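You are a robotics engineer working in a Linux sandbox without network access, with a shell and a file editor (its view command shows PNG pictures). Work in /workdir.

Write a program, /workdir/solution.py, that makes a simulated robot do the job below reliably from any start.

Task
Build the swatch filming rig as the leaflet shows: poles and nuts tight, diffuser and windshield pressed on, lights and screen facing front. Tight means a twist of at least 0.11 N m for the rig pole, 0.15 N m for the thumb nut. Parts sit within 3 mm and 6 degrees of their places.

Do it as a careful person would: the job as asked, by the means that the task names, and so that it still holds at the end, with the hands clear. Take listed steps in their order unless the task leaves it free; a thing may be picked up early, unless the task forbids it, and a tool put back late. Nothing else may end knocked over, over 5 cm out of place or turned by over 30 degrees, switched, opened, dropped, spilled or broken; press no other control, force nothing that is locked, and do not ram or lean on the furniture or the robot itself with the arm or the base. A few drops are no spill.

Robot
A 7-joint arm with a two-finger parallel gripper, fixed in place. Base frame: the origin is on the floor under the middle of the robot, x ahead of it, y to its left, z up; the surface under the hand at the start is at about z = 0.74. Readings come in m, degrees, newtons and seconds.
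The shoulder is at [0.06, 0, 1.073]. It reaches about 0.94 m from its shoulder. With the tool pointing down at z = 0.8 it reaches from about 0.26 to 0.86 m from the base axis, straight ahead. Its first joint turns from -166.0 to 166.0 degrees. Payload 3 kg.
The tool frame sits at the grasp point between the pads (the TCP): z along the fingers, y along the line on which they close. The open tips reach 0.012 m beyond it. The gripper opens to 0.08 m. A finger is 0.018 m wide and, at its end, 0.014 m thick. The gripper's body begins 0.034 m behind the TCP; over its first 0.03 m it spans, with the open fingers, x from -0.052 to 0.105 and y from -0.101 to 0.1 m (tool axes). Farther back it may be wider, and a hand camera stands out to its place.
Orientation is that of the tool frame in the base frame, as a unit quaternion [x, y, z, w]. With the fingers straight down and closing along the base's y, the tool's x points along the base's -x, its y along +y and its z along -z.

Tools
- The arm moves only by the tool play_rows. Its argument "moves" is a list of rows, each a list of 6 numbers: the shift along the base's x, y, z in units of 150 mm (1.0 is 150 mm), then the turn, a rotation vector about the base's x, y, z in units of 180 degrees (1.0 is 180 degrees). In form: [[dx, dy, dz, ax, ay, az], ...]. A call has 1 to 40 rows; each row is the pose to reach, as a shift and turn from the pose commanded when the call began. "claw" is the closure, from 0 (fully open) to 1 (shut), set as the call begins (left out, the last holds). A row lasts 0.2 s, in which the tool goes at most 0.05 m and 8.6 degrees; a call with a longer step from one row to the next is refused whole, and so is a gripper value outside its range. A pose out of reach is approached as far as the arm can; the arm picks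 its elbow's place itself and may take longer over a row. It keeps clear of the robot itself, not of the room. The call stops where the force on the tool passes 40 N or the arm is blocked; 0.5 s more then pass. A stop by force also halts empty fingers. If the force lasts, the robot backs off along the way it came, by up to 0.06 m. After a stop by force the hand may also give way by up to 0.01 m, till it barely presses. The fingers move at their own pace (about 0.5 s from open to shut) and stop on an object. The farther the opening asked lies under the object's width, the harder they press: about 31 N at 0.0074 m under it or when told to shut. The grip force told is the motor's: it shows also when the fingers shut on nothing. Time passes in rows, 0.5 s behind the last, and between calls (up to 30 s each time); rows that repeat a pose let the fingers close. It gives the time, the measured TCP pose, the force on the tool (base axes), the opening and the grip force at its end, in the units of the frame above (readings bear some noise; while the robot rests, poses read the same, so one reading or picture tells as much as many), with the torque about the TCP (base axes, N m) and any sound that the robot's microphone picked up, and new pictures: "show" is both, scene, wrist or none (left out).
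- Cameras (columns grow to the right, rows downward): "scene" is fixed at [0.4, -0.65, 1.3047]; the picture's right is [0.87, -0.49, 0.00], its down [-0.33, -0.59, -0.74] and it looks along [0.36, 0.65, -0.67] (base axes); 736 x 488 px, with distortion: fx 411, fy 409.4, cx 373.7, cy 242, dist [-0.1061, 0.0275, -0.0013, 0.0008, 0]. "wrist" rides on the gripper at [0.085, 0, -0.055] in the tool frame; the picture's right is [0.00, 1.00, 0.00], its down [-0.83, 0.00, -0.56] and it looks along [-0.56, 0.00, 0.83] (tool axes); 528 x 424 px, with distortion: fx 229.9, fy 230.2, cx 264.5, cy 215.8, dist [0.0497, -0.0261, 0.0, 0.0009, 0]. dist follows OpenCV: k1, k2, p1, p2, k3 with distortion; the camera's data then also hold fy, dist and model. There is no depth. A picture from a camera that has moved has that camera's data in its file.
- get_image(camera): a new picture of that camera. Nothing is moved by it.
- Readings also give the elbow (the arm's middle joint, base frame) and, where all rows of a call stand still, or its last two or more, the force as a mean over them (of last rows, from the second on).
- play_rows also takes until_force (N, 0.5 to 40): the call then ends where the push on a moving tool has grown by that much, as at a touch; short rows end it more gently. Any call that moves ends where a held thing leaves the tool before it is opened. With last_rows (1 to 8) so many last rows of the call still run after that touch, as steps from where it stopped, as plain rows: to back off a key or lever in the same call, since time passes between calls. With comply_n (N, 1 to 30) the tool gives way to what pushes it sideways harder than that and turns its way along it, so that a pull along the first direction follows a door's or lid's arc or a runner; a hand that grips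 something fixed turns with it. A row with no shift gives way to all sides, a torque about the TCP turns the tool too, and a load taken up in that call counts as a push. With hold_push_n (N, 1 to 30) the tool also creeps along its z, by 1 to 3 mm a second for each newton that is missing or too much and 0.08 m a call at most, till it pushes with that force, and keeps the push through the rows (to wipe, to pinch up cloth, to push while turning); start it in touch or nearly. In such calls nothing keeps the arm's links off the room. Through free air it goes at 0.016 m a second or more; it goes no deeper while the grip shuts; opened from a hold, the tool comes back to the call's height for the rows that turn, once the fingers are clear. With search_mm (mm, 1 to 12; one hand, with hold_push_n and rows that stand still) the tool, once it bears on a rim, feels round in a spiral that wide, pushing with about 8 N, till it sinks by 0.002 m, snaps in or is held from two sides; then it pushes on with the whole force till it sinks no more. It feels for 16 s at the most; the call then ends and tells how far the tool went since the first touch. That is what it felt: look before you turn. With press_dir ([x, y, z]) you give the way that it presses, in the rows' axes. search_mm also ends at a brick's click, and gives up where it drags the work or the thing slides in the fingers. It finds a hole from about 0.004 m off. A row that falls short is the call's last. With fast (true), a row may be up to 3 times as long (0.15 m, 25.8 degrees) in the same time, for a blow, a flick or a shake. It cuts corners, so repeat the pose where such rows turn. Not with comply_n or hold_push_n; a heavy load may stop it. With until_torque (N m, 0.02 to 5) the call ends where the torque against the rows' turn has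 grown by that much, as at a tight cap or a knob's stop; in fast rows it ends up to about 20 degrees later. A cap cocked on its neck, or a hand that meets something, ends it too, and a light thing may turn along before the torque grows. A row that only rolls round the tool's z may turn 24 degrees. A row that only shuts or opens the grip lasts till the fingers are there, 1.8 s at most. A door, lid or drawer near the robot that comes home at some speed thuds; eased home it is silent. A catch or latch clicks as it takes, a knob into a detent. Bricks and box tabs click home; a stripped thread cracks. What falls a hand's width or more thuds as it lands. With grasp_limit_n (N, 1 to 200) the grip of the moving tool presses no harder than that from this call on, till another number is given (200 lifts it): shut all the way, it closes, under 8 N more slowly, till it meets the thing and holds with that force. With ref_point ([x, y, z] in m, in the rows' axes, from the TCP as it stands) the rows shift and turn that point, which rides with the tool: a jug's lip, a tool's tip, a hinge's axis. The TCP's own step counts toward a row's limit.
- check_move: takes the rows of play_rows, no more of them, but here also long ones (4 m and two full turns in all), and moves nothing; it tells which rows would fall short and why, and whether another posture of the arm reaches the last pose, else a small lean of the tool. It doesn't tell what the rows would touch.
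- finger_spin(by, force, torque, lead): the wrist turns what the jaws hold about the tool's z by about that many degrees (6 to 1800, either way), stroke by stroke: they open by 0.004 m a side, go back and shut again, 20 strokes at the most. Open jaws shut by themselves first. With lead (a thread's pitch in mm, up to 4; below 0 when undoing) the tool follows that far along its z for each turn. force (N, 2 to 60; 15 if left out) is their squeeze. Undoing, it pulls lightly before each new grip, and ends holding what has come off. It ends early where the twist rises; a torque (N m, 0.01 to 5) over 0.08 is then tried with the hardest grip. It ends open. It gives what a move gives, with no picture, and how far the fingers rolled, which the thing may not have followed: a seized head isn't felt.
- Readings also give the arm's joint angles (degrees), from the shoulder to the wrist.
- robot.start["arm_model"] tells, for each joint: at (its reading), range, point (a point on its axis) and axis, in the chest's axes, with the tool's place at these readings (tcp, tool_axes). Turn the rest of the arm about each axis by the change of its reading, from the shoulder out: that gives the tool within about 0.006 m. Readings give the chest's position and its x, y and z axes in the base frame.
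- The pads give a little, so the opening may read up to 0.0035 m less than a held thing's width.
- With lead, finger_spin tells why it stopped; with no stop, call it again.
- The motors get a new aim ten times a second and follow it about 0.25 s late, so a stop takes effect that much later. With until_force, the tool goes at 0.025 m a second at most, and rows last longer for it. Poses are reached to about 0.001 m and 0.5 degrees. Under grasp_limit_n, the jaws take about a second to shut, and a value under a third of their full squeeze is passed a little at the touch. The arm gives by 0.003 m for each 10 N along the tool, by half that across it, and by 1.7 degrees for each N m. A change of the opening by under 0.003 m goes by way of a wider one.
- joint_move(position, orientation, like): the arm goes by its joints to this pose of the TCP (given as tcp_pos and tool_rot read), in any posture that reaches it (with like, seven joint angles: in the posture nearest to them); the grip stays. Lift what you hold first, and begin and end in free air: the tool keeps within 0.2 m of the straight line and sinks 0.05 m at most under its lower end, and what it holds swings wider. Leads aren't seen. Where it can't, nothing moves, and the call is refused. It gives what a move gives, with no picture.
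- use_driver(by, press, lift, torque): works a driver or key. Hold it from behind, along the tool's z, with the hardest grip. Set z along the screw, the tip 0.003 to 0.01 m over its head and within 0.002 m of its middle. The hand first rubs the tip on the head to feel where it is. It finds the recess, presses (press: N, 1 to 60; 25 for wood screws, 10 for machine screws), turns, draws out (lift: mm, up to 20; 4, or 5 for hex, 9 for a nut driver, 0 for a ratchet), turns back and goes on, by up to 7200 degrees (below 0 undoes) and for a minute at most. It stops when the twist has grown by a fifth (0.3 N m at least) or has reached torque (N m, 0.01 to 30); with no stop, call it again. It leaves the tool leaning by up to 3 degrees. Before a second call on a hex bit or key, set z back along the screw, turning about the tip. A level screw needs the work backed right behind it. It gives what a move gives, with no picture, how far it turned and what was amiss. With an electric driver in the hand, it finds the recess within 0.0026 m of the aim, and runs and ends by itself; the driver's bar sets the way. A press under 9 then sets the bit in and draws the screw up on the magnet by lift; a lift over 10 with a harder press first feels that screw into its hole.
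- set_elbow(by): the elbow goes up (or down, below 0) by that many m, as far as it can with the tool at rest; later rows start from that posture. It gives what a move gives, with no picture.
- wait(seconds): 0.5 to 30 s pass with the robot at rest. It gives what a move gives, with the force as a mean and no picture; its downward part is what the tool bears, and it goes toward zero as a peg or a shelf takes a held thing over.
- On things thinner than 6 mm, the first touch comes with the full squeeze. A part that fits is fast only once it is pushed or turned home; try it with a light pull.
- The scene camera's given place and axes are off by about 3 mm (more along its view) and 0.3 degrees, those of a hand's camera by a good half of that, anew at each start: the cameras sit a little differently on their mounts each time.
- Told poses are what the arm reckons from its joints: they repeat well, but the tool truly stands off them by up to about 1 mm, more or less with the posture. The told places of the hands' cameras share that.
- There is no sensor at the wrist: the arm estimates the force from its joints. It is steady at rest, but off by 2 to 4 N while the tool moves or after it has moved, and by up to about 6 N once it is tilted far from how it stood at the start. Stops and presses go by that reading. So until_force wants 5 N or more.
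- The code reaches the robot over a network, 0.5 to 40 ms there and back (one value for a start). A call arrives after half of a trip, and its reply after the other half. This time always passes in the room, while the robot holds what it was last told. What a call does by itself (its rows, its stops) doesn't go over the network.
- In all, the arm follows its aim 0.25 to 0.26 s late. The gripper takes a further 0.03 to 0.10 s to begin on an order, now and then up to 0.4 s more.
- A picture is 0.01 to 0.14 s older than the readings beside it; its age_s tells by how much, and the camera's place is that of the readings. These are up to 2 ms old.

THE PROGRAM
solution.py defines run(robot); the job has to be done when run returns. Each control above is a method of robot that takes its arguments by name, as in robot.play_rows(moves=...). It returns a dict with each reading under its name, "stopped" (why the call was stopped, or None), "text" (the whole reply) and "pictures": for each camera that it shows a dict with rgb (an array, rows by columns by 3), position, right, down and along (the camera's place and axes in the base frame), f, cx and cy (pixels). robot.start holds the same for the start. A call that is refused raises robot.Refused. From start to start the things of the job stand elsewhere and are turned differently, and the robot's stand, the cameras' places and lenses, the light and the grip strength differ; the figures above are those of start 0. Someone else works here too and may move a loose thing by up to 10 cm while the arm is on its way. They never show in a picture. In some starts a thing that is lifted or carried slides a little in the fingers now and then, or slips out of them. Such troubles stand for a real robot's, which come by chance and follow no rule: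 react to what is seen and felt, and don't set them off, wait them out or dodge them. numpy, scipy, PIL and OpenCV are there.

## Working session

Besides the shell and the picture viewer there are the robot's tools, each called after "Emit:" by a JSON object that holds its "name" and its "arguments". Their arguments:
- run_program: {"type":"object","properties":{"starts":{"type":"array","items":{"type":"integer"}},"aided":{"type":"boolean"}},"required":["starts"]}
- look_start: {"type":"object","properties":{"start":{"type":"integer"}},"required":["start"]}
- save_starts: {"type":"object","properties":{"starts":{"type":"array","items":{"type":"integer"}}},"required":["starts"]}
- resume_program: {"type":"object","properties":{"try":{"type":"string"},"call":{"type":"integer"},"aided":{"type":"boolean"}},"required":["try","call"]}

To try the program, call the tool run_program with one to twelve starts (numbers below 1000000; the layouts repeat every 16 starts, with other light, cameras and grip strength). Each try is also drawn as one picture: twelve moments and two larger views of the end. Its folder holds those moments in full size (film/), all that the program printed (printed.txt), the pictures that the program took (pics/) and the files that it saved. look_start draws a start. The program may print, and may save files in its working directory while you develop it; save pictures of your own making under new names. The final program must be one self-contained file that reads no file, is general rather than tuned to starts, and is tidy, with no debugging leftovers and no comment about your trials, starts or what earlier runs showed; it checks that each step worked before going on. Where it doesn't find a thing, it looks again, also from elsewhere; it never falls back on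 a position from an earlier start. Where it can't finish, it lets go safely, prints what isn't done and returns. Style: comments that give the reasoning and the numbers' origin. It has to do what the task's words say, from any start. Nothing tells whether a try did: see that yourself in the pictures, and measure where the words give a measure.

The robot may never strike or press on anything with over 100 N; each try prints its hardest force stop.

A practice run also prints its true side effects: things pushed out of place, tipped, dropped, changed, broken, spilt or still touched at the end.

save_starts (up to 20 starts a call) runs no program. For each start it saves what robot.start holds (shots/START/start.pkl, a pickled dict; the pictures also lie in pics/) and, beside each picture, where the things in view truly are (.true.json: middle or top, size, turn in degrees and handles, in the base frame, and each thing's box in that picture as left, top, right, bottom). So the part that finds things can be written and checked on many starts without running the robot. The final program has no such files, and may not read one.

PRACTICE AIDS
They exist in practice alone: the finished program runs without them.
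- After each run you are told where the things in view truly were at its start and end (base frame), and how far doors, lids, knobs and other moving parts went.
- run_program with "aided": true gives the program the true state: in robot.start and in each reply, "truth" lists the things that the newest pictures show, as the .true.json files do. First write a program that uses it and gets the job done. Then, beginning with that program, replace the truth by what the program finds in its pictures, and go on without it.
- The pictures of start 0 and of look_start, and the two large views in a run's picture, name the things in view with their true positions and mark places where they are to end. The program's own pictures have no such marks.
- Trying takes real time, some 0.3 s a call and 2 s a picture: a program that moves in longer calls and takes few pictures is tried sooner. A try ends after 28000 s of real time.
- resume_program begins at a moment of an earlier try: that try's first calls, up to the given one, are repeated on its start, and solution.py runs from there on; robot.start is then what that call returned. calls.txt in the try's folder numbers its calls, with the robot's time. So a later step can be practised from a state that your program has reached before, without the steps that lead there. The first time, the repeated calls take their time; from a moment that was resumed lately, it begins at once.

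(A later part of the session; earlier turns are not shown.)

```bash
cd /workdir && cat src/c_view.py src/d_arm.py
```

```text
# ----------------------------------------------------------------------------- pictures

class Mount:
    """Where a camera sits on its carrier (the tool or the base): as told, and the error found in that."""

    def __init__(self, picture, carrier):
        told = shift(1000 * np.asarray(picture["position"]))
        axes = np.array([picture[name] for name in ("right", "down", "along")], float).T
        told[:3, :3] = Rotation.from_matrix(axes).as_matrix()
        self.told, self.error = inv(carrier) @ told, np.eye(4)


class View:
    """One picture. Its place is reckoned from the tool's pose, so that eye and hand share one error."""

    def __init__(self, picture, mount, carrier, covers=()):
        self.mount, self.carrier, self.covers = mount, carrier, list(covers)
        self.focal = np.array([picture["f"], picture.get("fy", picture["f"])])
        self.centre = np.array([picture["cx"], picture["cy"]])
        self.dist = picture.get("dist", np.zeros(5))
        rgb = np.asarray(picture["rgb"], np.float32)
        self.size = np.array(rgb.shape[1::-1])
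        few = cv2.blur(rgb, (5, 5))[:2 * len(rgb) // 3:4, ::4].reshape(-1, 3)
        level = few.min(1)
        self.rgb = rgb / np.median(few[level >= np.percentile(level, 70)], 0)

    def tone(self):
        smooth = cv2.GaussianBlur(self.rgb, None, 0.9) + 0.03
        return np.log(np.dstack([smooth.mean(2), smooth[..., :2] / smooth[..., 1:]]))

    def unhidden(self):
        """An image that is 0 at the picture's border and where the hand is in the way, else 1."""
        return np.pad(1 - self.silhouette(self.covers)[2:-2, 2:-2], 2)

    def silhouette(self, bodies):
        pixels = np.mgrid[1:self.size[0]:3, 1:self.size[1]:3].T.astype(np.float32)
        rays = cv2.undistortPoints((pixels.reshape(-1, 1, 2) - self.centre) / self.focal, np.eye(3), np.array(self.dist))
        far = carry(self.pose, 3000 * np.c_[rays[:, 0], np.ones(len(rays))]).reshape(*pixels.shape[:2], 3)
        hit = sum((body.blocks(self.eye, far, 2) for body in bodies), np.zeros(pixels.shape[:2])) > 0
        return cv2.resize(hit.astype(np.float32), self.size)

    @property
    def pose(self):
        return self.carrier @ self.mount.told @ self.mount.error

    @property
    def eye(self):
        return self.pose[:3, 3]

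    def project(self, points):
        """Pixels of base-frame points (OpenCV's lens model); far off the picture if out of view."""
        local = carry(inv(self.pose), points)
        depth = np.maximum(local[..., 2], 1e-3)
        x, y = np.clip(local[..., 0] / depth, -9, 9), np.clip(local[..., 1] / depth, -9, 9)
        k1, k2, p1, p2, k3 = self.dist
        r = x * x + y * y
        gain = 1 + r * (k1 + r * (k2 + r * k3))
        bent = np.stack([x * gain + 2 * p1 * x * y + p2 * (r + 2 * x * x),
                         y * gain + 2 * p2 * x * y + p1 * (r + 2 * y * y)], -1)
        return np.where(r[..., None] < 2.6, bent * self.focal + self.centre, -999).astype(np.float32)

    def sees(self, points, others=(), margin=3):
        pixels = self.project(points)
        seen = ((pixels > margin) & (pixels < self.size - 1 - margin)).all(-1)
        for body in [*self.covers, *others]:
            if seen.any():
                seen[seen] = ~body.blocks(self.eye, points[seen] + 3 * unit(self.eye - points[seen]), 1.2)
        return seen

    def sample(self, points, image):
        return read_off(image, self.project(points))


def read_off(image, pixels):
    values = cv2.remap(image, pixels.reshape(len(pixels), -1, 2), None, cv2.INTER_LINEAR,
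                       borderMode=cv2.BORDER_REPLICATE)
    return values.reshape(pixels.shape[:-1] + image.shape[2:])


class Edges:
    """How the colour changes across a body's strokes, up to reach pixels to either side."""

    STEP = 0.5

    def __init__(self, body, views, others, reach):
        self.offsets = np.arange(-reach, reach + 0.01, self.STEP)
        columns = []
        for index, view in enumerate(views):
            points, across, fade, outer = body.shape.outline(carry(inv(body.pose), view.eye))
            points, across = carry(body.pose, points), across @ body.pose[:3, :3].T
            seen = view.sees(points, [other for other in others if other is not body]).all(1)
            if seen.any():
                points, across = points[seen], across[seen]
                pixel = 1 / np.maximum(norm(view.project(points + across) - view.project(points)).mean(1), 0.05)
                line = points[:, :, None] + across[:, :, None] * np.outer(pixel, self.offsets)[:, None, :, None]
                columns.append((points.mean(1), unit(across.mean(1)), outer[seen], pixel,
                                np.full(len(points), index), view.sample(line, view.rgb).mean(1), fade[seen]))
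        self.count = sum(len(column[0]) for column in columns)
        if self.count:
            self.points, self.across, self.outer, self.pixel, self.view, colours, fade = (
                np.concatenate(column) for column in zip(*columns))
            slope = ndimage.gaussian_filter1d(colours, 0.6 / self.STEP, 1, order=1, mode="nearest")
            steep = norm(slope) / np.sqrt(3)
            least = steep * np.where(fade.any(1), 0.1, 1)[:, None]
            self.slope = np.clip(dot(slope, fade[:, None]), least, steep) / self.STEP

    def strength(self):
        # A step of 2 % of the table's brightness per pixel is about where grain ends.
        return self.slope ** 2 / (self.slope ** 2 + 0.02 ** 2)

    def nearest(self, width):
        """Offset (pixels) and strength of the likeliest step within about width of each stroke."""
        before, here, after = self.slope[:, :-2], self.slope[:, 1:-1], self.slope[:, 2:]
        likely = here * ((here >= before) & (here > after)) * np.exp(-0.5 * (self.offsets[1:-1] / width) ** 2)
        best = (np.arange(self.count), likely.argmax(1))
        bend = np.maximum(2 * here[best] - before[best] - after[best], 1e-9)
        between = np.clip((after[best] - before[best]) / (2 * bend), -0.5, 0.5)
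        return self.offsets[1:-1][best[1]] + between * self.STEP, self.strength()[:, 1:-1][best] * (likely[best] > 0)

    def support(self, moves):
        """How well a step is borne out where each stroke gets to by each of its moves (pixels)."""
        leading = self.slope / (ndimage.maximum_filter1d(self.slope, 13, 1) + 1e-9)
        peaks = self.strength() * np.sqrt(leading) * (self.slope == ndimage.maximum_filter1d(self.slope, 3, 1))
        # A pixel's doubt in the picture, and 0.7 mm in the model.
        doubt = 0.7 + (0.7 / self.pixel[:, None]) ** 2
        near = np.max([np.roll(peaks, lag, 1) * np.exp(-0.5 * (lag * self.STEP) ** 2 / doubt) for lag in range(-6, 7)], 0)
        index = np.rint((moves - self.offsets[0]) / self.STEP).astype(int) + 1
        return np.take_along_axis(np.pad(near, ((0, 0), (1, 1))), np.clip(index, 0, len(self.offsets) + 1), 1)

    def levers(self, about, axes=np.eye(3)):
        """Pixels that each stroke moves per mm of shift and per degree of turn about a point."""
        spin = np.radians(np.cross(self.points - about, self.across))
        return np.hstack([self.across @ axes, spin @ axes]) / self.pixel[:, None]

    def pulls(self, width):
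        """Offsets with their weights for least squares."""
        offset, strength = self.nearest(width)
        return offset, strength * np.where(self.outer, 1, 0.2) / (1 + (2 * offset / width) ** 2) ** 2 / 0.4 ** 2


def fit(bodies, views, slack, others=(), axes=np.eye(3), about=None, widths=(4, 2.5, 1.5, 1.2, 1.0)):
    """Moves bodies as one onto their edges; returns how far they went.

    slack says how far they may be off. Both are 3 shifts and 3 turns along the given axes.
    """
    about = np.mean([body.middle for body in bodies], 0) if about is None else about
    prior = np.diag(1 / np.maximum(np.array(slack, float), 1e-3) ** 2)
    starts, moved = [body.pose for body in bodies], np.zeros(6)
    for width in widths:
        normal, pull = prior.copy(), -prior @ moved
        for view in views:
            sums = np.zeros((6, 7))
            for body in bodies:
                edges = Edges(body, [view], [*bodies, *others], np.ceil(2 * width) + 2)
                if edges.count:
                    offset, weight = edges.pulls(width)
                    levers = edges.levers(about + axes @ moved[:3], axes)
                    sums += levers.T * weight @ np.c_[levers, offset]
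            # However many edges a picture has, it tells no more than is known of its camera's pose.
            doubt = np.repeat([0.15 + norm(view.eye - about) / 1000, 0.07], 3) ** 2
            sums = np.linalg.solve(np.eye(6) + sums[:, :6] * doubt, sums)
            normal, pull = normal + sums[:, :6], pull + sums[:, 6]
        moved += np.linalg.solve(normal, pull)
        for body, start in zip(bodies, starts):
            body.pose = nudged(start, axes @ moved[:3], axes @ moved[3:], about)
    return moved


def calibrate(bodies, views, widths=(5, 3, 2, 1.5, 1.0, 1.0)):
    """Corrects the camera's mount, in place, so that resting bodies agree between the views."""
    mount = views[0].mount.error
    for width in widths:
        size = 6 + 6 * len(bodies)
        stiffness = 1 / np.array([2, 2, 3, 0.2, 0.2, 0.2] + [50, 50, 0.5, 0.1, 0.1, 20] * len(bodies)) ** 2
        moved = np.zeros(size)
        moved[:6] = np.r_[mount[:3, 3], rotvec(mount)]
        normal, pull = np.diag(stiffness), np.zeros(size)
        for k, body in enumerate(bodies, 1):
            moved[6 * k + 2:6 * k + 5] = body.pose[2, 3] - TABLE, *np.degrees(np.cross(Z, body.pose[:3, 2]))[:2]
            for view in views:
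                edges = Edges(body, [view], bodies, np.ceil(2 * width) + 2)
                if edges.count:
                    offset, weight = edges.pulls(width)
                    levers = np.zeros((edges.count, size))
                    levers[:, :6] = -edges.levers(view.eye, view.pose[:3, :3])
                    levers[:, 6 * k:6 * k + 6] = edges.levers(body.middle)
                    normal += levers.T * weight @ levers
                    pull += levers.T @ (weight * offset)
        step = np.linalg.solve(normal, pull - stiffness * moved).reshape(-1, 2, 3)
        mount[:] = mount @ shift(step[0, 0]) @ turn(step[0, 1])
        for body, (offset, rotation) in zip(bodies, step[1:]):
            body.pose = nudged(body.pose, offset, rotation, body.middle)


# ----------------------------------------------------------------------------- the arm

DOWN = np.diag([-1.0, 1.0, -1.0, 1.0])      # fingers down, the camera looking along +x
FULL_GAP = 80.0
# The links' lengths, read off arm_model, and the elbow's angle when the wrist is farthest out.
UPPER_ARM, FOREARM, ELBOW_ASIDE, WRIST_ASIDE, WRIST_BACK = 316.0, 384.0, 82.5, 88.0, 207.0
STRETCHED = 26.8


@functools.cache
def hand_shape(gap):
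    """The hand in the tool frame: four blocks for the fingers, then the body, camera and flange."""
    fingers = [Box(width, (side * (gap / 2 + inner), side * (gap / 2 + outer)), z)
               for width, inner, outer, z in ((18, 0, 15, (-6, 12)), (21, 6, 25, (-34, -6))) for side in (-1, 1)]
    return Shape(*fingers, Box(34, 204, (-50, -34)), Box(54, 208, (-100, -50)), Box((-52, 0), 44, (-100, -44)),
                 Box((68, 112), 44, (-90, -44)), Box((0, 85), 30, (-105, -70)), Box((-88, 45), 90, (-165, -100)),
                 step=100)


@functools.cache
def hand_in_view(gap):
    return Shape(*hand_shape(gap).solids[:6], step=100)


class Kinematics:
    """The arm's geometry, worked out for many postures (rows of seven joint angles) at once."""

    def __init__(self, start):
        model, chest = start["arm_model"], 1000 * np.array(start["chest position"])
        self.zero, self.limits = np.array(model["at"]), np.array(model["range"]).T
        self.points, self.axes = chest + 1000 * np.array(model["point"]), unit(np.array(model["axis"]))
        self.tool = told_pose(start)
        self.shoulder = self.points[0]

    def forward(self, postures):
        """The tool's poses, and each joint's point and axis."""
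        link, points, axes = np.tile(np.eye(4), (len(postures), 1, 1)), [], []
        for point, axis, change in zip(self.points, self.axes, np.radians(postures - self.zero).T):
            points.append(link[:, :3, :3] @ point + link[:, :3, 3])
            axes.append(link[:, :3, :3] @ axis)
            twist = np.zeros((4, 4))
            twist[:3, :3], twist[:3, 3] = np.cross(np.eye(3), axis), np.cross(point, axis)
            change = change[:, None, None]
            link = link @ (np.eye(4) + np.sin(change) * twist + (1 - np.cos(change)) * (twist @ twist))
        return link @ self.tool, np.stack(points, 1), np.stack(axes, 1)

    def linearised(self, postures, poses):
        """The Jacobians and what is missing to the poses; 300 mm count as much as a radian."""
        tool, points, axes = self.forward(postures)
        jacobian = np.concatenate([np.cross(axes, tool[:, None, :3, 3] - points) / 300, axes], 2)
        spin = np.cross(tool[:, :3, :3], poses[:, :3, :3], axis=1).sum(2) / 2
        return jacobian.transpose(0, 2, 1), np.hstack([(poses - tool)[:, :3, 3] / 300, spin])

    def follow(self, poses, near, spared=()):
        """Postures for the poses near the given ones, with their ease; a spared joint moves little."""
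        poses = np.reshape(poses, (-1, 4, 4))
        postures = np.zeros((len(poses), 7)) + near
        tool = self.forward(postures)[0]
        postures[:, 6] += bearing((tool.transpose(0, 2, 1) @ poses)[:, :2, 0])
        give = np.where(np.isin(np.arange(7), spared), 0.05, 1)[:, None]
        busy = np.arange(len(poses))
        for _ in range(25):
            jacobian, error = self.linearised(postures[busy], poses[busy])
            back = give * jacobian.transpose(0, 2, 1)
            step = np.degrees(back @ np.linalg.solve(jacobian @ back + 2e-3 * np.eye(6), error[..., None]))[..., 0]
            postures[busy] += step / np.maximum(np.abs(step).max(1, keepdims=True) / 20, 1)
            postures[:, :6] = np.clip(postures[:, :6], *self.limits[:, :6])
            postures[:, 3] = np.maximum(postures[:, 3], STRETCHED)
            busy = busy[norm(error) > 2e-4]
            if not len(busy):
                break
        middle = self.limits[:, 6].mean()
        postures[:, 6] = middle + wrap(postures[:, 6] - middle)
        reached = np.abs(self.forward(postures)[0] - poses).max(1) @ [40, 40, 40, 1] < 0.8
        return postures, np.where(reached, self.ease(postures), -1)

    def every_posture(self, poses):
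        """All postures for each pose, by steps of the last joint; NaN where there is none."""
        x, y, ahead, tcp = (poses[:, None, :3, k] for k in range(4))
        roll = np.radians(np.repeat(spread(*self.limits[:, 6], 7), 2))[:, None]
        side = np.cos(roll) * y + np.sin(roll) * x
        out = np.cross(ahead, side)
        span = tcp - WRIST_BACK * ahead - WRIST_ASIDE * out - self.shoulder
        upper, lower = np.hypot([UPPER_ARM, FOREARM], ELBOW_ASIDE)
        with np.errstate(invalid="ignore"):
            elbow = np.radians(STRETCHED) + np.arccos((dot(span, span) - upper ** 2 - lower ** 2) / (2 * upper * lower))
            along = FOREARM + UPPER_ARM * np.cos(elbow) + ELBOW_ASIDE * np.sin(elbow)
            pitch = np.arctan2(dot(span, out), dot(span, ahead)) + np.resize([-1, 1], len(roll)) * np.arccos(
                along / np.hypot(dot(span, out), dot(span, ahead)))
        forearm = np.cos(pitch)[..., None] * ahead + np.sin(pitch)[..., None] * out
        under = unit(along[..., None] * forearm - span)
        hinge = np.cross(forearm, under)
        up = np.cos(elbow)[..., None] * forearm - np.sin(elbow)[..., None] * under
        lean = np.cross(Z, up)
        lean = unit(lean) * np.sign(dot(lean, hinge))[..., None]

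        def about(axis, a, b):
            return np.arctan2(dot(axis, np.cross(a, b)), dot(a, b))

        return np.degrees(np.stack(np.broadcast_arrays(
            about(Z, Y, lean), about(lean, Z, up), about(up, lean, hinge), elbow, about(forearm, hinge, side),
            pitch, roll[:, 0]), -1))

    def ease(self, postures):
        """1 or more well inside the arm's range, 0 at a joint's end or at full stretch."""
        room = np.minimum(postures - self.limits[0], self.limits[1] - postures) / [20, 15, 20, 10, 15, 15, 15]
        return np.nan_to_num(np.minimum(room.min(-1), (postures[..., 3] - STRETCHED) / 30), nan=-1)

    def inverse(self, poses):
        """Postures and their ease: elbow straight up where that will do, else swung aside."""
        poses = np.reshape(poses, (-1, 4, 4))
        toward = bearing(poses[:, :3, 3] - WRIST_BACK * poses[:, :3, 2] - self.shoulder)
        postures, ease = self.follow(poses, np.outer(toward, np.eye(7)[0]) + [0, 25, 0, 85, 0, 60, 0], spared=2)
        hard = np.flatnonzero(ease < 0.6)
        others = self.every_posture(poses[hard])
        aside = np.abs(np.sin(np.radians(others[..., 1])) * np.sin(np.radians(others[..., 2])))
        easy = np.minimum(self.ease(others), 0.9) * np.nan_to_num(1 - 0.7 * aside ** 2 - np.abs(others[..., 4]) / 1000)
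        for k, options, rated in zip(hard, others, easy):
            if rated.max() > max(ease[k], 0):
                postures[k], ease[k] = options[rated.argmax()], rated.max()
        return postures, ease

    def balls(self, postures):
        """Centres and radii of balls that hold the forearm and the wrist."""
        _, points, axes = self.forward(postures)
        wrist, forearm, side, tool = points[:, 5], axes[:, 4], axes[:, 5], axes[:, 6]
        head = points[:, 6] + dot(wrist - points[:, 6], tool)[:, None] * tool
        centres = [head - 30 * tool, head + 20 * tool, wrist, wrist + 75 * side, wrist + 80 * side - 70 * forearm,
                   wrist + 60 * side - 140 * forearm, *[wrist - back * forearm for back in (200, 260, 320, 384)]]
        return np.stack(centres, 1), np.array([55, 52, 58, 58, 45, 45, 62, 62, 65, 70])


def told_pose(reply):
    pose = shift(1000 * np.array(reply["tcp_pos"]))
    pose[:3, :3] = Rotation.from_quat(reply["tool_rot"]).as_matrix()
    return pose


def line(start, end, step=45.0, turn_step=8.0):
    """Poses along a straight move, within what one row may do (50 mm, 8.6 degrees)."""
    offset, rotation = difference(start, end)
    count = int(np.ceil(max(norm(offset) / step, norm(rotation) / turn_step, 1)))
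    return [nudged(start, offset * k / count, rotation * k / count) for k in range(1, count + 1)]


class Arm:
    """The robot's controls in this program's units. aim is the pose last commanded."""

    def __init__(self, robot):
        self.robot, self.snaps = robot, 0
        self.take(robot.start)
        self.aim = self.pose

    def take(self, reply):
        self.reply = reply
        self.snaps += "snap" in reply["text"]
        self.pose = told_pose(reply)
        self.gap = 1000 * reply["finger_gap"]
        self.joints = np.array(reply["joint angles"])

    def arrived(self, pose):
        offset, rotation = difference(self.pose, pose)
        there = not self.reply["stopped"] and norm(offset) < 4 and norm(rotation) < 2.5
        self.aim = pose if there else self.pose
        return there

    def play(self, poses, gap=None, **options):
        """Goes through the poses; tells whether the arm got to the end of them."""
        if gap is not None:
            options["claw"] = float(np.clip(1 - gap / FULL_GAP, 0, 1))
        for first in range(0, len(poses), 40):
            part = poses[first:first + 40]
            rows = [(np.concatenate(difference(self.aim, pose)) / np.repeat([150, 180], 3)).tolist() for pose in part]
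            self.take(self.robot.play_rows(moves=rows, **options))
            if not self.arrived(part[-1]):
                return False
        return True

    def swing(self, pose, posture):
        """Goes to a pose by the joints, ending in the given posture."""
        try:
            self.take(self.robot.joint_move(
                position=(pose[:3, 3] / 1000).tolist(), like=posture.tolist(),
                orientation=Rotation.from_matrix(pose[:3, :3]).as_quat().tolist()))
        except self.robot.Refused:
            return False
        return self.arrived(pose)

    def spin(self, degrees, torque):
        """Screws on what is between the fingers (M6, so 1 mm a turn); returns why it stopped, if it did."""
        self.take(self.robot.finger_spin(by=degrees, force=20, torque=torque, lead=1.0))
        self.aim = self.pose
        return self.reply["stopped"]

    def move(self, pose, step=45.0, **options):
        return self.play(line(self.aim, pose, step), **options)

    def move_by(self, offset, step=45.0, **options):
        return self.move(shift(offset) @ self.aim, step, **options)

    def stay(self, rows=1, **options):
        return self.play([self.aim] * rows, **options)
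```

```bash
cd /workdir && cat src/e_plan.py
```

```text
# ----------------------------------------------------------------------------- planning

SLACK = 6.0         # room between each open finger and the part
BACK_OFF = 25.0     # the last stretch of an approach runs along the fingers
AMPLE = 25.0        # more clearance than this earns nothing
AWKWARD = 3.0       # a pick that costs more than this has little room or is near a joint's end
REGRASP = 3.0       # the cost of having to take hold of a part once more
LOW = 40.0          # things lower than this pass under the hand's body, and don't topple if shoved

Grasps = namedtuple("Grasps", "poses width cost")
# What to do next with a part. tool: the hand's pose in the part's frame when it comes to it with
# that gap. Then it either shoves the part a way, or holds it at grasp and takes it to the rig,
# or to a target on the table if there is one.
Plan = namedtuple("Plan", "cost tool gap posture way grasp width target", defaults=[np.inf] + [None] * 7)


def opening(width):
    return int(min(FULL_GAP, round(width + 2 * SLACK)))


@functools.cache
def grasps_of(kind):
    """Tool poses in a part's frame: every grip from all round its closing axis, at several depths."""
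    pad = np.array([(x, 0, z) for x in spread(-8, 8, 2) for z in spread(-5, 11, 2)])
    found = []
    for grip in kind.grips:
        sides = [side for across in (Z, np.cross(Z, grip.axis)) for side in (across, -across)]
        poses = []
        for tilt, anchor in itertools.product(np.arange(0, 360, 7.5), grip.anchors):
            ahead = turn(grip.axis, tilt)[:3, 2]
            lifts = [0 * Z] + [by * up for up in sides if dot(up, ahead) < -0.55 for by in (3, 6, 8.5, 10.5, 12)]
            for lift, closing in itertools.product(lifts, (grip.axis, -grip.axis)):
                poses.append(shift(anchor + lift - 3 * ahead))
                poses[-1][:3, :3] = np.stack([np.cross(closing, ahead), closing, ahead], 1)
        poses = np.array(poses)
        hand = hand_shape(round(grip.width))
        poses = poses[gaps_to(poses, hand.bounds[2:], kind.points).min(1) > 1.9]
        pressed = [kind.distance(carry_each(poses, pad + side * (grip.width / 2 - 1.2) * Y).transpose(0, 2, 1)) < 0
                   for side in (-1, 1)]
        cover = np.min(np.sum(pressed, 2), 0)
        cover = cover / cover.max()
        found += [(pose, grip.width, grip.cost + 3 * (1 - share) ** 2)
                  for pose, share in zip(poses, cover) if share > 0.3]
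    return Grasps(*map(np.array, zip(*found)))


def gaps_to(poses, bounds, points):
    """How far the points keep from each of the boxes that ride on each pose (up to a few cm)."""
    gaps = np.full((len(poses), len(bounds)), 2 * AMPLE, np.float32)
    middles, halves = bounds.mean(1).astype(np.float32), (bounds[:, 1] - bounds[:, 0]).astype(np.float32) / 2
    points = points.astype(np.float32)
    for first in range(0, len(poses), 24):
        part = poses[first:first + 24]
        back = inv(part).astype(np.float32)
        centres, extents = carry_each(part, middles), np.abs(part[:, :3, :3]) @ halves.T + AMPLE + 6
        lows, highs = (centres - extents).min(0).T, (centres + extents).max(0).T
        for k, (middle, half) in enumerate(zip(middles, halves)):
            near = points[((points > lows[k]) & (points < highs[k])).all(1)]
            if len(near):
                excess = np.abs(carry_each(back, near) - middle[:, None]) - half[:, None]
                gaps[first:first + 24, k] = outside(excess.transpose(0, 2, 1)).min(1)
    return gaps


def thinned(points, step):
    return points[np.unique((points // step).astype(int), axis=0, return_index=True)[1]]


class Room:
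    """What the arm has to keep clear of: the table, the bodies on it and the walls."""

    def __init__(self, kinematics, bodies, borders, clutter=np.zeros((0, 3))):
        # Any border of the table is taken for a wall, unless the robot stands beyond it.
        self.kinematics, self.borders = kinematics, borders
        self.walls = [(normal, offset) for normal, offset in borders if offset > 0]
        points = np.concatenate([body.points for body in bodies] + [clutter])
        self.points = thinned(points[np.argsort(-points[:, 2])], 5)

    def box_gaps(self, poses, shape):
        corners = carry_each(poses, shape.corners).reshape(len(poses), 3, -1, 8)
        gaps = gaps_to(poses, shape.bounds, self.points)
        for normal, offset in self.walls:
            gaps = np.minimum(gaps, offset - np.einsum("c,ncbk->nbk", normal, corners).max(2))
        return gaps, corners[:, 2].min(2) - TABLE

    def clearance(self, poses, postures, gap, held=None):
        """The room to spare about hand and arm, after allowing for how well each bit is known."""
        gaps, heights = self.box_gaps(poses, hand_shape(gap))
        # The fingers are near what was measured, so less will do for them, and least under their tips.
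        beside = gaps_to(shift(8 * Z) @ poses, hand_shape(gap).bounds[:4], self.points)
        spare = [3 * beside.min(1) - 4, 25 * (np.minimum(gaps, heights)[:, :4].min(1) - 1.2),
                 gaps[:, 4:].min(1) - 6, 2.5 * heights[:, 4:].min(1) - 10]
        centres, radii = self.kinematics.balls(postures)
        high = self.points[self.points[:, 2] > (centres[..., 2] - radii).min() - AMPLE]
        if len(high):
            spare.append((KDTree(high).query(centres, distance_upper_bound=100)[0] - radii).min(1))
        spare += [(offset - centres @ normal - radii).min(1) for normal, offset in [(-Z, -TABLE), *self.walls]]
        if held is not None:
            spare.append(np.min(self.box_gaps(poses @ held.pose, held.shape), (0, 2)) - 2)
        return np.minimum(np.min(spare, 0), AMPLE)

    def costs(self, poses, gap):
        """How awkward it is to open or shut the fingers at each pose, and the postures for it."""
        costs, postures = np.full(len(poses), np.inf), np.zeros((len(poses), 7))
        tilt = angle(poses[:, :3, 2], -Z)
        lowest = (poses[:, 2, :3] @ hand_shape(gap).corners.T).min(1) + poses[:, 2, 3]
        left = np.flatnonzero((tilt < 76) & (lowest > TABLE + 1.2))
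        if len(left):
            postures[left], ease = self.kinematics.inverse(poses[left])
            left, ease = left[ease > 0.2], ease[ease > 0.2]
        spare = np.full(len(left), AMPLE)
        for back, up in ((0, 0), (BACK_OFF, 0), (BACK_OFF, 50)):
            if len(left):
                there = shift(up * Z) @ poses[left] @ shift(-back * Z)
                near, easy = self.kinematics.follow(there, postures[left])
                ease, spare = np.minimum(ease, easy), np.minimum(spare, self.clearance(there, near, gap))
                keep = (ease > 0.2) & (spare > 0)
                left, ease, spare = left[keep], ease[keep], spare[keep]
        if len(left):
            camera_low = np.maximum(-poses[left, 2, 0], 0)
            costs[left] = (4 * (1 - np.minimum(ease, 1)) ** 2 + 4 * (1 - spare / AMPLE) ** 3 + 6 * np.exp(-spare / 3)
                           + 0.5 * (tilt[left] / 45) ** 2 + camera_low)
        return costs, postures

    def grasp_costs(self, kind, pose, loose, upright=False, span=0):
        """For each grasp of a part at a pose: its cost, and the best tool pose and posture among those alike."""
        grasps = grasps_of(kind)
        poses = pose @ kind.alike[:, None] @ grasps.poses
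        costs, postures = np.full(poses.shape[:2], np.inf), np.zeros(poses.shape[:2] + (7,))
        usable = np.abs(poses[..., 2, 1]) < 0.05 if loose else np.ones(poses.shape[:2], bool)
        if upright:
            usable &= (poses[..., 2, 2] < -0.999) & (norm(grasps.poses[:, :2, 3]) < 0.1)
        for width in set(grasps.width):
            chosen = usable & (grasps.width == width)
            costs[chosen], postures[chosen] = self.costs(poses[chosen], opening(max(width, span)))
        best = costs.argmin(0), np.arange(costs.shape[1])
        return costs[best] + grasps.cost / 2, poses[best], postures[best]

    def headroom(self, spots):
        """How far it is from each spot to the nearest thing that isn't low."""
        return KDTree(self.points[self.points[:, 2] > TABLE + LOW, :2]).query(spots[..., :2])[0]

    def free_spots(self, radius, count=3):
        """Roomy places on the table at a handy distance, the best first."""
        spots = np.mgrid[-200:900:20, -900:900:20].reshape(2, -1).T.astype(float)
        distance = norm(spots - self.kinematics.shoulder[:2])
        free = KDTree(self.points[:, :2]).query(spots)[0]
        inside = np.min([offset - spots @ normal[:2] for normal, offset in self.borders], 0)
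        worth = np.minimum(free, radius + 40) + np.minimum(self.headroom(spots), 190) / 2 - np.abs(distance - 560) / 3
        worth[(inside < radius + 25) | (free < 0.6 * radius + 15) | (free > 200) | (distance < 360)] = -np.inf
        chosen = []
        while len(chosen) < count and np.isfinite(worth.max()):
            chosen.append(spots[worth.argmax()])
            worth[norm(spots - chosen[-1]) < 110] = -np.inf
        return chosen

    def viewpoint(self, target, views, gap, others, elevations=(35, 55)):
        """The tool pose and posture from which a look at some points adds most to the given views."""
        last, middle = views[-1], target.mean(0)
        eye = carry(inv(last.carrier), last.eye)
        sideways = unit(np.cross(middle - self.kinematics.shoulder, Z))
        poses = np.array([
            shift(middle - distance * (turn(Z, yaw) @ turn(Y, elevation))[:3, 0]) @ turn(sideways, outward)
            @ turn(Z, yaw + askew) @ turn(Y, min(elevation - 45, 0)) @ DOWN @ shift(-eye)
            for distance, elevation, yaw, askew, outward
            in itertools.product((150, 200, 260, 340), elevations, range(0, 360, 20), (-25, 0, 25), (0, 25))])

        def knowledge(eyes):
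            # Left and right edges check each other, so a picture tells most about the sideways direction.
            level = unit(np.cross(eyes - middle, Z))
            axes = np.stack([level, np.cross(level, unit(eyes - middle)) / 2.5], 2)
            return axes @ axes.transpose(0, 2, 1) / (100 + norm(eyes - middle))[:, None, None] ** 2

        eyes = carry_each(poses, eye[None])[..., 0]
        known = knowledge(np.array([view.eye for view in views])).sum(0)
        shown = last.sees(carry(last.carrier, carry_each(inv(poses), target).transpose(0, 2, 1)), margin=15).mean(1)
        costs = np.log(np.einsum("nii->n", inv(known + knowledge(eyes))[:, :2, :2])) + 4 * (1 - shown)
        postures, ease = self.kinematics.inverse(poses)
        costs += 2 * (1 - np.minimum(ease, 1)) ** 2 + np.abs(postures[:, 4]) / 200
        best = np.inf, None
        for k in np.argsort(costs):
            if costs[k] < best[0] and ease[k] > 0.2 and self.clearance(poses[[k]], postures[[k]], gap)[0] >= AMPLE:
                hidden = np.any([other.blocks(eyes[k], target + 5 * unit(eyes[k] - target), 0) for other in others], 0)
                best = min(best, (costs[k] + 4 * hidden.mean(), k))
        return None if best[1] is None else (poses[best[1]], postures[best[1]])

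    def route(self, start, start_posture, end, end_posture, gap, held=None):
        """The lowest clear way between two poses, as (pose, posture) stops for moves by the joints."""
        def raised(pose, posture, level):
            inward = unit((self.kinematics.shoulder - pose[:3, 3]) * (X + Y))
            poses = np.array([shift((level - pose[2, 3]) * Z + by * inward) @ pose for by in (0, 30, 60, 100, -50)])
            postures, ease = self.kinematics.follow(poses, posture)
            return [(p, q) for p, q, e in zip(poses, postures, ease) if e > 0.15 and level > pose[2, 3] + 10][:1]

        best = -np.inf, None
        for level in np.arange(min(start[2, 3], end[2, 3]), TABLE + 560, 40):
            stops = [(start, start_posture), *raised(start, start_posture, level),
                     *raised(end, end_posture, level), (end, end_posture)]
            path = np.concatenate([np.linspace(a, b, 2 + int(np.abs((b - a) / [1, 1, 2, 1, 3, 3, 6]).max() / 1.2))
                                   for (_, a), (_, b) in zip(stops, stops[1:])])
            poses = self.kinematics.forward(path)[0]
            spare = self.clearance(poses, path, gap, held)
            # Near its ends a way can't have more room than the ends have.
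            wanted = np.min([np.full(len(path), AMPLE - 5)] + [
                spare[k] - 3 + 0.15 * norm(poses[:, :3, 3] - poses[k, :3, 3]) for k in (0, -1)], 0)
            margin = (spare - wanted).min()
            if margin >= 0:
                return stops[1:]
            if margin > best[0] and spare.min() > min(spare[0], spare[-1], 3) - 3:
                best = margin, stops[1:]
        return best[1]


def cheapest(plans):
    return min(plans, key=lambda plan: plan.cost, default=Plan())


def plan_transfer(room, part, goal, upright):
    """The first move on the cheapest way to a goal; it leads over the table if no grasp suits both ends."""
    kind, grasps = part.shape, grasps_of(part.shape)
    place = room.grasp_costs(kind, goal, False, upright)[0]
    picks = [(0, *room.grasp_costs(kind, part.pose, True))]
    if picks[0][1].min() > AWKWARD:
        picks += [(span, *room.grasp_costs(kind, part.pose @ by, True, span=span)) for by, span in kind.rough]
    easiest = min(pick[1].min() for pick in picks)

    def transfers(onward, target):
        for (nudge, _), (span, costs, poses, postures) in zip([(np.eye(4), 0), *kind.rough], picks):
            k = (costs + onward).argmin()
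            yield Plan((costs + onward)[k] + bool(span), inv(part.pose) @ poses[k], opening(max(grasps.width[k], span)),
                       postures[k], None, inv(part.pose @ nudge) @ poses[k], grasps.width[k], target)

    best, stages = next(transfers(place, None)), []
    for spot, up in itertools.product(room.free_spots(kind.radius), kind.steady):
        if best.cost <= easiest + place.min() + REGRASP + 1.5:
            break
        for yaw in range(0, 360 // (len(kind.alike) if up[2] else 1), 30):
            pose = shift(*spot, 0) @ turn(Z, yaw) @ kind.resting(up)
            if room.box_gaps(pose[None], kind)[0].min() > 12:
                costs = room.grasp_costs(kind, pose, True)[0]
                stages.append((pose, costs, (costs + place).min() + REGRASP))
        for pose, costs, onward in stages:
            onward = min(onward, *[(costs + other[1]).min() + REGRASP + other[2] for other in stages])
            best = cheapest([best, *transfers(costs + onward, pose)])
    if easiest > AWKWARD + REGRASP and part.points[:, 2].max() < TABLE + LOW:
        def cost_at(pose):
            # Even where it still can't be gripped, it is better off farther from the tall things.
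            gain = np.diff([room.headroom(carry(at, kind.middle)) for at in (part.pose, pose)])[0]
            return min(room.grasp_costs(kind, pose, True)[0].min(), 40 - gain / 5 if gain > 5 else np.inf)

        shove = plan_shove(room, part, cost_at, 80)
        best = cheapest([best, shove._replace(cost=shove.cost + REGRASP + place.min())])
    return best


def plan_shove(room, body, cost_at, farthest):
    """The best way to shove a body along the table, given the cost of working with it at a pose."""
    def room_at(way):
        return Body(body.shape, shift(way) @ body.pose).distance(room.points).min()

    points, up, plans = body.points - body.middle, body.pose[2, :3], []
    for by in range(0, 360, 90 if yaw_sector(body.shape, up) else 30):
        # Two fingers apart, square to a face, keep the body from turning.
        yaw = turn(Z, bearing(body.pose[:3, np.abs(up).argmin()]) + by)
        ahead, across = yaw[:3, :2].T
        gap = int(min(FULL_GAP, 0.4 * np.ptp(points @ across)))
        face = body.middle * (X + Y) + (points @ ahead).min() * ahead + (TABLE + 7) * Z
        leads, leans, flips = np.array(list(itertools.product((5, 7, 10, 14), range(-30, 21, 10), (0, 180)))).T
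        poses = np.array([shift(face - (9 + lead) * ahead) @ yaw @ turn(Y, lean) @ turn(Z, flip) @ DOWN @ shift(-12 * Z)
                          for lead, lean, flip in zip(leads, leans, flips)])
        costs, postures = Room(room.kinematics, [body], room.borders, room.points).costs(poses, gap)
        for length in range(10, farthest + 1, 10):
            way = length * ahead
            if np.isinf(costs.min()) or room_at(way) < min(room_at(0 * way), 3) or not within(
                    room.borders, body.points + way, 10).all():
                break
            both = np.maximum(costs, room.costs(shift(way) @ poses, gap)[0]) + leads / 100
            k = both.argmin()
            plans.append(Plan(both[k] + length / 50 + cost_at(shift(way) @ body.pose), inv(body.pose) @ poses[k], gap,
                              postures[k], way + leads[k] * ahead))
    return cheapest(plans)
```

```bash
cd /workdir && cat src/f_find.py src/dev1.py; cat mk1.sh lg.sh sh.py ed.py
```

```text
# ----------------------------------------------------------------------------- finding things

CELL = 5.0
STAND = 270.0               # how far the robot's own dark stand reaches
SEEN, SURE = 0.36, 0.5      # ratings from which a thing counts as seen, and as seen for sure


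def likeness(tone, *paints):
    misfit = np.min([dot(off, off) for off in ((tone - PAINTS[paint][0]) / PAINTS[paint][1] for paint in paints)], 0)
    return (1 / (1 + misfit ** 3)).astype(np.float32)


def rate(body, views, others, shifts=np.zeros((1, 3))):
    """From 0 to 1, how well the pictures show a body's edges and paints if it is moved by each shift."""
    others = [other for other in others if other is not body]
    edges = Edges(body, views, others, 6 + np.ceil(norm(shifts).max() / 2))
    if not edges.count:
        return np.zeros(len(shifts))
    weight = np.where(edges.outer, 1, 0.3)
    sharp = weight @ edges.support(edges.across @ shifts.T / edges.pixel[:, None]) / (weight.sum() + 2)
    shape, alike = body.shape, [np.zeros((2, len(shifts)))]
    some = np.flatnonzero(shape.paints)[:150]
    for view in views:
        eye = carry(inv(body.pose), view.eye)
        seen = some[dot(shape.normals[some], unit(eye - shape.points[some])) > 0.35]
        points = carry(body.pose, shape.points[seen] - 0.5 * shape.normals[seen])
        shown = ~shape.blocks(eye, shape.points[seen], -0.3) & view.sees(points, others)
        alike += [likeness(view.sample(points[shown & (shape.paints[seen] == paint), None] + shifts, view.tone), paint)
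                  for paint in set(shape.paints[seen[shown]])]
    return sharp * np.sqrt(np.concatenate(alike).mean(0))


def yaw_sector(kind, up):
    """The turn about the vertical after which a resting part looks the same again; 0 if it is round."""
    alike = sum(dot(pose[:3, :3] @ up, up) > 0.999 for pose in kind.alike)
    return 360 / alike if alike < ROUND else 0


def best_views(body, views, others, count):
    """The views that show most of a body, and from as many sides as may be."""
    points = body.points[:20]
    sights = np.array([view.eye - body.middle for view in views])
    worth = np.array([view.sees(points, others).mean() * view.focal[0] for view in views]) / (norm(sights) + 150)
    chosen = []
    while len(chosen) < count and worth.max() > 0:
        chosen.append(views[worth.argmax()])
        worth *= np.minimum(norm(unit(sights) - unit(sights[worth.argmax()])) / 0.5, 1)
    return chosen


class Search:
    """Looks for parts on a stretch of the table, in several pictures at once."""

    def __init__(self, views, centre, reach, borders=()):
        self.views, self.borders, self.grid = views, borders, table_grid(centre, reach)
        self.painted = functools.cache(
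            lambda view, paints: np.dstack([likeness(view.tone, *paints) * view.unhidden, view.unhidden]))

    def spots(self, part, others):
        """Yields places where the pictures agree on a patch of a part's paint, of about its size."""
        height = np.median(part.points[np.isin(part.shape.paints, part.shape.sought), 2]) - TABLE
        points, size = self.grid + height * Z, min(part.shape.radius, 60)
        alike, shown = sum(view.sample(points, self.painted(view, part.shape.sought)) for view in self.views).T
        allowed = within(self.borders, points, 10) & (norm(points[..., :2]) > STAND)
        share = (alike / (shown + 0.7)).T ** 2 * allowed
        for other in others:
            near = norm(points - other.middle) < other.shape.radius + 8
            share[near] *= other.distance(points[near]) > 8
        patch = ndimage.gaussian_filter(share, size / 3 / CELL) - ndimage.gaussian_filter(share, 1.5 * size / CELL)
        patch *= allowed
        enough = max(patch.max() / 6, 0.003)
        while patch.max() > enough:
            spot = points[np.unravel_index(patch.argmax(), patch.shape)]
            yield spot * (X + Y)
            patch[norm(points - spot) < max(0.7 * part.shape.radius, 28)] = 0

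    def guess(self, shapes, pose, others):
        """The turn and shift of a pose in which the shapes' outlines hold most of their paint, and its score."""
        part = Body(shapes[0], pose)
        step = max(part.shape.radius / 9, 4)
        shifts = step * np.mgrid[-5:6, -5:6, :1].reshape(3, -1).T
        poses = np.array([nudged(pose, 0, yaw * Z, part.middle)
                          for yaw in spread(0, yaw_sector(part.shape, pose[2, :3]), 12)[:-1]])
        views, scores = best_views(part, self.views, others, 6), []
        for shape in shapes:
            points, a, b = shape.edges[:3, ::len(shape.edges[0]) // 40 + 1, 1]
            probes = np.r_[points + 1.2 * step * unit(a + b), (shape.points + 1.2 * step * shape.normals)[:24],
                           (shape.points - 1.5 * shape.normals)[:40]]
            sums = np.zeros((len(shifts), len(poses), 2, 2))
            for view in views:
                eyes = carry_each(inv(poses), view.eye[None]).transpose(0, 2, 1)
                inside, hidden = (one.blocks(eyes, 2 * probes - eyes, 0) for one in (shape, part.shape))
                sides = np.stack([inside, ~inside], 1) & ((shape is part.shape) | ~hidden[:, None])
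                moves = view.project(part.middle + shifts) - view.project(part.middle)
                pixels = view.project(carry_each(poses, probes).transpose(0, 2, 1)) + moves[:, None, None]
                sums += sides.astype(np.float32) @ read_off(self.painted(view, shape.sought), pixels)
            scores.append(sums[..., 0] / (sums[..., 1] + 20) @ [1, -1])
        by, which = np.unravel_index(np.argmax(np.mean(scores, 0)), scores[0].shape)
        return np.mean(scores, 0).max(), shift(shifts[by]) @ poses[which]

    def find(self, kind, others):
        """The best sighting of a part that is none of the others: its rating, the part and any holder."""
        best, found = 0.0, []
        for rest in kind.rests:
            # Once it is seen for sure, the other ways of resting need only be tried on that spot.
            sure, shapes = best > SURE, [kind] + [rest.holder] * bool(rest.holder)
            pose = kind.resting(rest.up, rest.height)
            spots = [found[0].middle * (X + Y)] if sure else itertools.islice(self.spots(Body(kind, pose), others), 30)
            for some in itertools.batched(spots, 10):
                guesses = [self.guess(shapes, shift(spot) @ pose, others) for spot in some]
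                guesses = [guess for guess in guesses if not overlaps(Body(kind, guess[1]), others, 0.25)]
                for _, guess in sorted(guesses, key=lambda guess: -guess[0])[:2]:
                    bodies = [Body(shape, guess) for shape in shapes]
                    rating = settle(bodies, best_views(bodies[0], self.views, others, 5), others)
                    if rating > best + 0.03 * sure and not overlaps(bodies[0], others, 0.1):
                        best, found = rating, bodies
                if best > SURE:
                    break
        return best, found


def table_grid(centre, reach):
    steps = np.arange(-reach, reach + 1, CELL)
    return np.dstack(np.meshgrid(centre[0] + steps, centre[1] + steps, [TABLE], indexing="ij"))


def within(borders, points, margin):
    return np.all([points @ normal < offset - margin for normal, offset in [*borders, (-Z, 0)]], 0)


def overlaps(part, others, share):
    points = part.points[:100]
    return any((other.distance(points) < -0.5).mean() > share for other in others
               if norm(other.middle - part.middle) < other.shape.radius + part.shape.radius)


def settle(bodies, views, others, reach=12):
    """Brings a resting part (with its holder) to the shift and turn that rate best; returns the rating."""
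    part, kind = bodies[0], bodies[0].shape
    sector = yaw_sector(kind, part.pose[2, :3])
    step = min(350 / kind.radius, 12)
    yaws = [end + by * step for end in (0, 180)[:1 + (sector == 360)] for by in range(-2, 3)] if sector else [0]
    shifts = np.mgrid[-reach:reach + 1:2, -reach:reach + 1:2, :1].reshape(3, -1).T
    turned = [nudged(part.pose, 0, yaw * Z, part.middle) for yaw in yaws]
    ratings = np.array([sum(rate(Body(body.shape, pose), views, others, shifts) for body in bodies) for pose in turned])
    which, by = np.unravel_index(ratings.argmax(), ratings.shape)
    for body in bodies:
        body.pose = shift(shifts[by]) @ turned[which]
    fit(bodies, views, (3, 3, 0.3, 0, 0, 8 * bool(sector)), others, widths=(2, 1.5, 1.2))
    return np.mean([rate(body, views, [*others, *bodies]) for body in bodies])


def table_borders(views, leaflet, foot):
    """The table's edges as (outward normal, offset): the straight lines beyond which it is darker."""
    levels = [np.where(view.unhidden > view.silhouette([leaflet]) + 0.5, view.tone[..., 0], np.nan) for view in views]
    standing = np.r_[foot.points, leaflet.points]

    def border(yaw):
        out, along = turn(Z, bearing(leaflet.pose[:3, 0]) + yaw)[:3, :2].T
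        offsets, sideways = (standing @ out).max() + np.arange(0, 500, CELL), foot.middle @ along + spread(-500, 500, 20)
        lines = TABLE * Z + offsets[:, None, None] * out + sideways[:, None] * along
        level = np.array([view.sample(lines, image) for view, image in zip(views, levels)])
        drop = level[:, :-4] - level[:, 4:]
        share = (drop > 0.12).sum((0, 2)) / (np.isfinite(drop).sum((0, 2)) + 10)
        return share.max(), out, offsets[share.argmax() + 2]

    frames = [[border(askew + side) for side in range(0, 360, 90)] for askew in range(-20, 21)]
    best = max(frames, key=lambda frame: sum(share for share, *_ in frame))
    return [(out, offset) for share, out, offset in best if share > 0.45]


def other_things(views, bodies, borders):
    """Points in whatever else stands on the table: where no picture sees through to a plain surface."""
    def busy(view):
        steps = cv2.morphologyEx(view.tone, cv2.MORPH_GRADIENT, np.ones((3, 3)))
        marked = (steps[..., 0] > 0.2) | (norm(view.tone[..., 1:]) > 0.14)
        known = view.silhouette(bodies)
        return np.dstack([cv2.morphologyEx(marked * (1 - known), cv2.MORPH_CLOSE, np.ones((13, 13))), 1 - known])

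    grid = table_grid((400, 0), 1000)[::2, ::2]
    on_table = within(borders, grid, 30)
    images = [busy(view) * view.unhidden[..., None] for view in views]
    known = KDTree(np.concatenate([body.points for body in bodies]))
    # What stands on the table is unbroken from there up, so each level is sought over the last.
    filled, found = on_table, []
    for height in range(12, 320, 14):
        points = grid + height * Z
        taken, shown = np.moveaxis(sum(view.sample(points, image) for view, image in zip(views, images)), 2, 0)
        filled = on_table & ndimage.binary_dilation(filled) & (taken > 0.7 * shown + 0.6)
        filled[filled] = known.query(points[filled], distance_upper_bound=20)[0] > 15
        found.append(grid[filled] + (height + 7) * Z)
    return np.concatenate(found)

import pickle,time,traceback,os
np.set_printoptions(precision=2,suppress=True,linewidth=200)
KINDS={k.name:k for k in list(globals().values()) if isinstance(k,Kind)}
SHAPES={n:k for n,k in list(globals().items()) if isinstance(k,Shape) and n.isupper()}
NAME={id(k):n for n,k in SHAPES.items()}
def brief(r):
    skip=('joint angles','elbow','chest','joints allow','tool_rot','moment','grip_force','tcp_pos','t:')
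    return ' | '.join(l[:110] for l in r['text'].split('\n') if not l.startswith(skip)).replace('wrist_force','F').replace('finger_gap','gap').replace('the force on the tool changed by as much as was asked; the commanded pose now lies on the','FORCE')
class Spy:
    def __init__(s,robot): s.r=robot; s.start=robot.start; s.Refused=robot.Refused; s.n=0; s.truth=robot.start.get('truth') or []; s.pic=None
    def __getattr__(s,n):
        def call(**k):
            s.n+=1
            try: r=getattr(s.r,n)(**k)
            except s.Refused as e: print('   !',s.n,n,'REFUSED',e); raise
            if n=='get_image': s.truth=r.get('truth') or []; s.pic=r['pictures'][k['camera']]
            elif r['stopped'] and 'as was asked' not in r['text'] and n!='finger_spin' or 'heard' in r['text'] or 'reach' in r['text']: print('   !',s.n,n,brief(r))
            return r
        return call
_fit=fit
QUIET=[0]
def fit(bodies,views,*a,**k):
    m=_fit(bodies,views,*a,**k)
    if not QUIET[0]: print('   fit',NAME[id(bodies[0].shape)],len(bodies),len(views),m)
    return m
def quiet(f):
    def g(*a,**k):
        QUIET[0]+=1
        try: return f(*a,**k)
        finally: QUIET[0]-=1
    return g
settle=quiet(settle); Builder.seen_in_hand=quiet(Builder.seen_in_hand)
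_find=Search.find
def find(s,kind,others):
    r,f=_find(s,kind,others); print('  FIND',kind.name,len(s.views),'%.2f'%r,f and (f[0].middle.round(),round(bearing(f[0].pose[:3,0])),f[0].pose[2,:3].round(),len(f))); return r,f
Search.find=find
class Dev(Builder):
    last={}
    def look(s):
        v=super().look(); c=dict(s.robot.pic); c.update(n=s.robot.n,tool=s.arm.pose,gap=s.arm.gap,truth=s.robot.truth,mount=s.mount.told@s.mount.error,told=s.mount.told,held=s.held and (NAME[id(s.held.shape)],s.held.pose),bodies=[(NAME[id(b.shape)],b.pose) for b in s.bodies()],by=traceback.extract_stack()[-2].name)
        c['rgb']=cv2.imencode('.png',np.ascontiguousarray(c['rgb']))[1]; pickle.dump(c,open('shots.pkl','ab'))
        if s.held:
            b=Body(s.held.shape,s.arm.pose@s.held.pose); t=s.near(b)
            if t: print('   look',s.robot.n,'held true-est',(1000*np.array(t['centre'])-b.middle)@s.arm.pose[:3,:3],'tilt',t['tilt'],'est %.0f'%angle(b.pose[:3,2],Z),'gap %.1f'%s.arm.gap)
        for t in s.robot.truth:
            L=s.last.setdefault(t['name'],[]); p=1000*np.array(t['centre'])
            if not(s.held and s.held.shape.name==t['name']) and min([norm(p-q) for q in L]+[norm(p-b.middle) for n,b in s.rig.items() if n!='foot']+[99])>8:
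                if len(L)>=1+(t['name'] in('rig pole','thumb nut')): print('  TRUE MOVE',s.robot.n,t['name'],L[-1],p,t['tilt'],'tcp',s.arm.pose[:3,3].round())
                L.append(p)
        return v
    def near(s,b):
        T=[t for t in s.robot.truth if t['name']==b.shape.name]
        return min(T,key=lambda t:norm(1000*np.array(t['centre'])-b.middle)) if T else None
    def note(s,tag,goal):
        if tag=='slid': return print('   slid',s.held.shape.name,*[x[[0,2,4]] for x in goal])
        if tag=='peg':
            t=s.near(goal)
            if t:
                print('   peg',s.robot.n,'true',t['yaw']%90,'est %.0f'%(bearing(goal.pose[:3,0])%90))
                if CHEAT: goal.pose=shift(goal.pose[:3,3])@turn(Z,t['yaw'])
            return
        if s.held: s.kind=s.held.shape; print('  ',tag,s.robot.n,*difference(goal,s.arm.pose@s.held.pose),brief(s.arm.reply))
        if tag=='down' and s.robot.truth: s.look()
        if tag!='spin':
            b=Body(s.kind,goal); t=s.near(b); f=s.near(s.foot); R=s.foot.pose[:3,:3]
            if t: print('  ',tag,'true-goal',(1000*np.array(t['centre'])-b.middle)@R,t['yaw'],t['tilt'],f and ('foot',(1000*np.array(f['centre'])-s.foot.middle)@R,f['yaw'],f['tilt']))
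        if tag=='left': print('   left rate',rate(list(s.rig.values())[-1],s.rig_views,s.bodies()))
    def confirm(s,part,view):
        sh=np.mgrid[-4:5:2,-4:5:2,:1].reshape(3,-1).T
        print('   confirm',s.robot.n,*['%s%s=%.0f'%('*'*(b is part),NAME[id(b.shape)][:5].lower(),100*rate(b,[view],s.bodies(),sh).max()) for b in [s.foot,*s.loose] if s.in_plain_view(b,view,400)])
        super().confirm(part,view)
    def approach(s,part,plan):
        T=part.pose@plan.tool; print(' pick',part.shape.name,s.robot.n,'cost %.1f tilt %.0f gap %.0f'%(plan.cost,angle(T[:3,2],-Z),plan.gap),plan.tool[:3,3].round(),plan.posture.round(),plan.way,plan.target is not None and plan.target[:3,3].round())
        super().approach(part,plan)
    def advance(s,steps):
        s.save(); print('STEP',steps[0].name,s.robot.n,s.arm.reply['t'],time.ctime()[11:19],flush=True)
        if steps[0].name==STOP: raise KeyboardInterrupt
        super().advance(steps)
    def recover(s): s.save(); print('RECOVER',s.robot.n); super().recover()
    def save(s):
        def e(b): return b and (NAME[id(b.shape)],b.pose)
        pickle.dump(dict(n=s.robot.n,told=s.mount.told,error=s.mount.error,rig={n:e(b) for n,b in s.rig.items()},seats=s.seats,loose=list(map(e,s.loose)),fix=list(map(e,s.fixtures)),held=e(s.held),width=s.width,borders=s.borders,clutter=s.clutter,aim=s.arm.aim,kin=s.kinematics.__dict__),open('state%d.pkl'%s.robot.n,'wb'))
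    def restore(s,p):
        def e(x): return x and Body(SHAPES[x[0]],x[1])
        d=pickle.load(open(p,'rb')); s.robot.n=d['n']; s.mount.told,s.mount.error=d['told'],d['error']; s.arm.aim=d['aim']; s.kinematics.__dict__=d['kin']
        s.rig={n:e(x) for n,x in d['rig'].items()}; s.seats=d['seats']; s.loose=list(map(e,d['loose'])); s.fixtures=list(map(e,d['fix'])); s.borders,s.clutter,s.held,s.width=d['borders'],d['clutter'],e(d['held']),d['width']
def run(robot):
    robot=Spy(robot)
    if RESUME: robot.start={**pickle.load(open('/workdir/shots/0/start.pkl','rb')),**{k:v for k,v in robot.start.items() if k!='pictures'}}
    b=Dev(robot)
    try:
        b.restore(RESUME) if RESUME else b.survey()
        b.save(); print('mount',b.mount.error[:3,3],rotvec(b.mount.error),len(b.clutter),robot.n,time.ctime()[11:19])
        HOOK(b)
        for panel in PANELS: b.build(panel)
        b.save(); print('DONE',robot.n,time.ctime()[11:19])
    except BaseException: print(traceback.format_exc())
    print(' '*2500)
RESUME=None; STOP=None; CHEAT=False; HOOK=lambda b:None
cat src/a_geom.py src/b_parts.py src/c_view.py src/d_arm.py src/e_plan.py src/f_find.py src/g_build.py src/dev1.py - > solution.py
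# usage: lg.sh run_start from to [grep]
sed -n "/$2/,/$3/p" runs/$(echo $1 | sed 's/_/_start/')/printed.txt | grep -v '^  File\|^    [a-z~^ ]\|^ *$' | grep -E "${4:-.}" | sed 's/  */ /g; s/ sd .*//; s/t: [0-9.]* | p: [^|]*| //; s/F: [^|]*| mean force/mF/; s/stopped in row/row/; s/FORCE ro/FORCE/; s/array//; s/\(gap [0-9]*\..\)[0-9]*/\1/' | cut -c1-${5:-170}
import sys,glob
from devlib import *; from mont import mont,up
ims=[]
for a in sys.argv[2:]:
    r,ns=a.split(':'); S={c['n']:c for c in loadall(glob.glob(f'runs/{r.replace("_","_start")}/shots.pkl')[0])}
    for n in ns.split(','):
        c=S[min(S,key=lambda k:abs(k-int(n)))]; im=np.ascontiguousarray(c['rgb']); cv2.putText(im,f"{r}:{c['n']}",(4,16),0,0.5,(0,255,0)); ims.append(im)
mont(ims,'pics/a.png',int(sys.argv[1]),0.7)
def sub(p,*pairs):
    p='/workdir/src/'+p+'.py'; s=open(p).read()
    for a,b in zip(pairs[::2],pairs[1::2]):
        if isinstance(a,tuple):
            i=s.index(a[0]); j=s.index(a[1],i) if a[1] else len(s); s=s[:i]+b+s[j:]
        else:
            assert s.count(a)==1,(p,a,s.count(a)); s=s.replace(a,b)
    open(p,'w').write(s)
```

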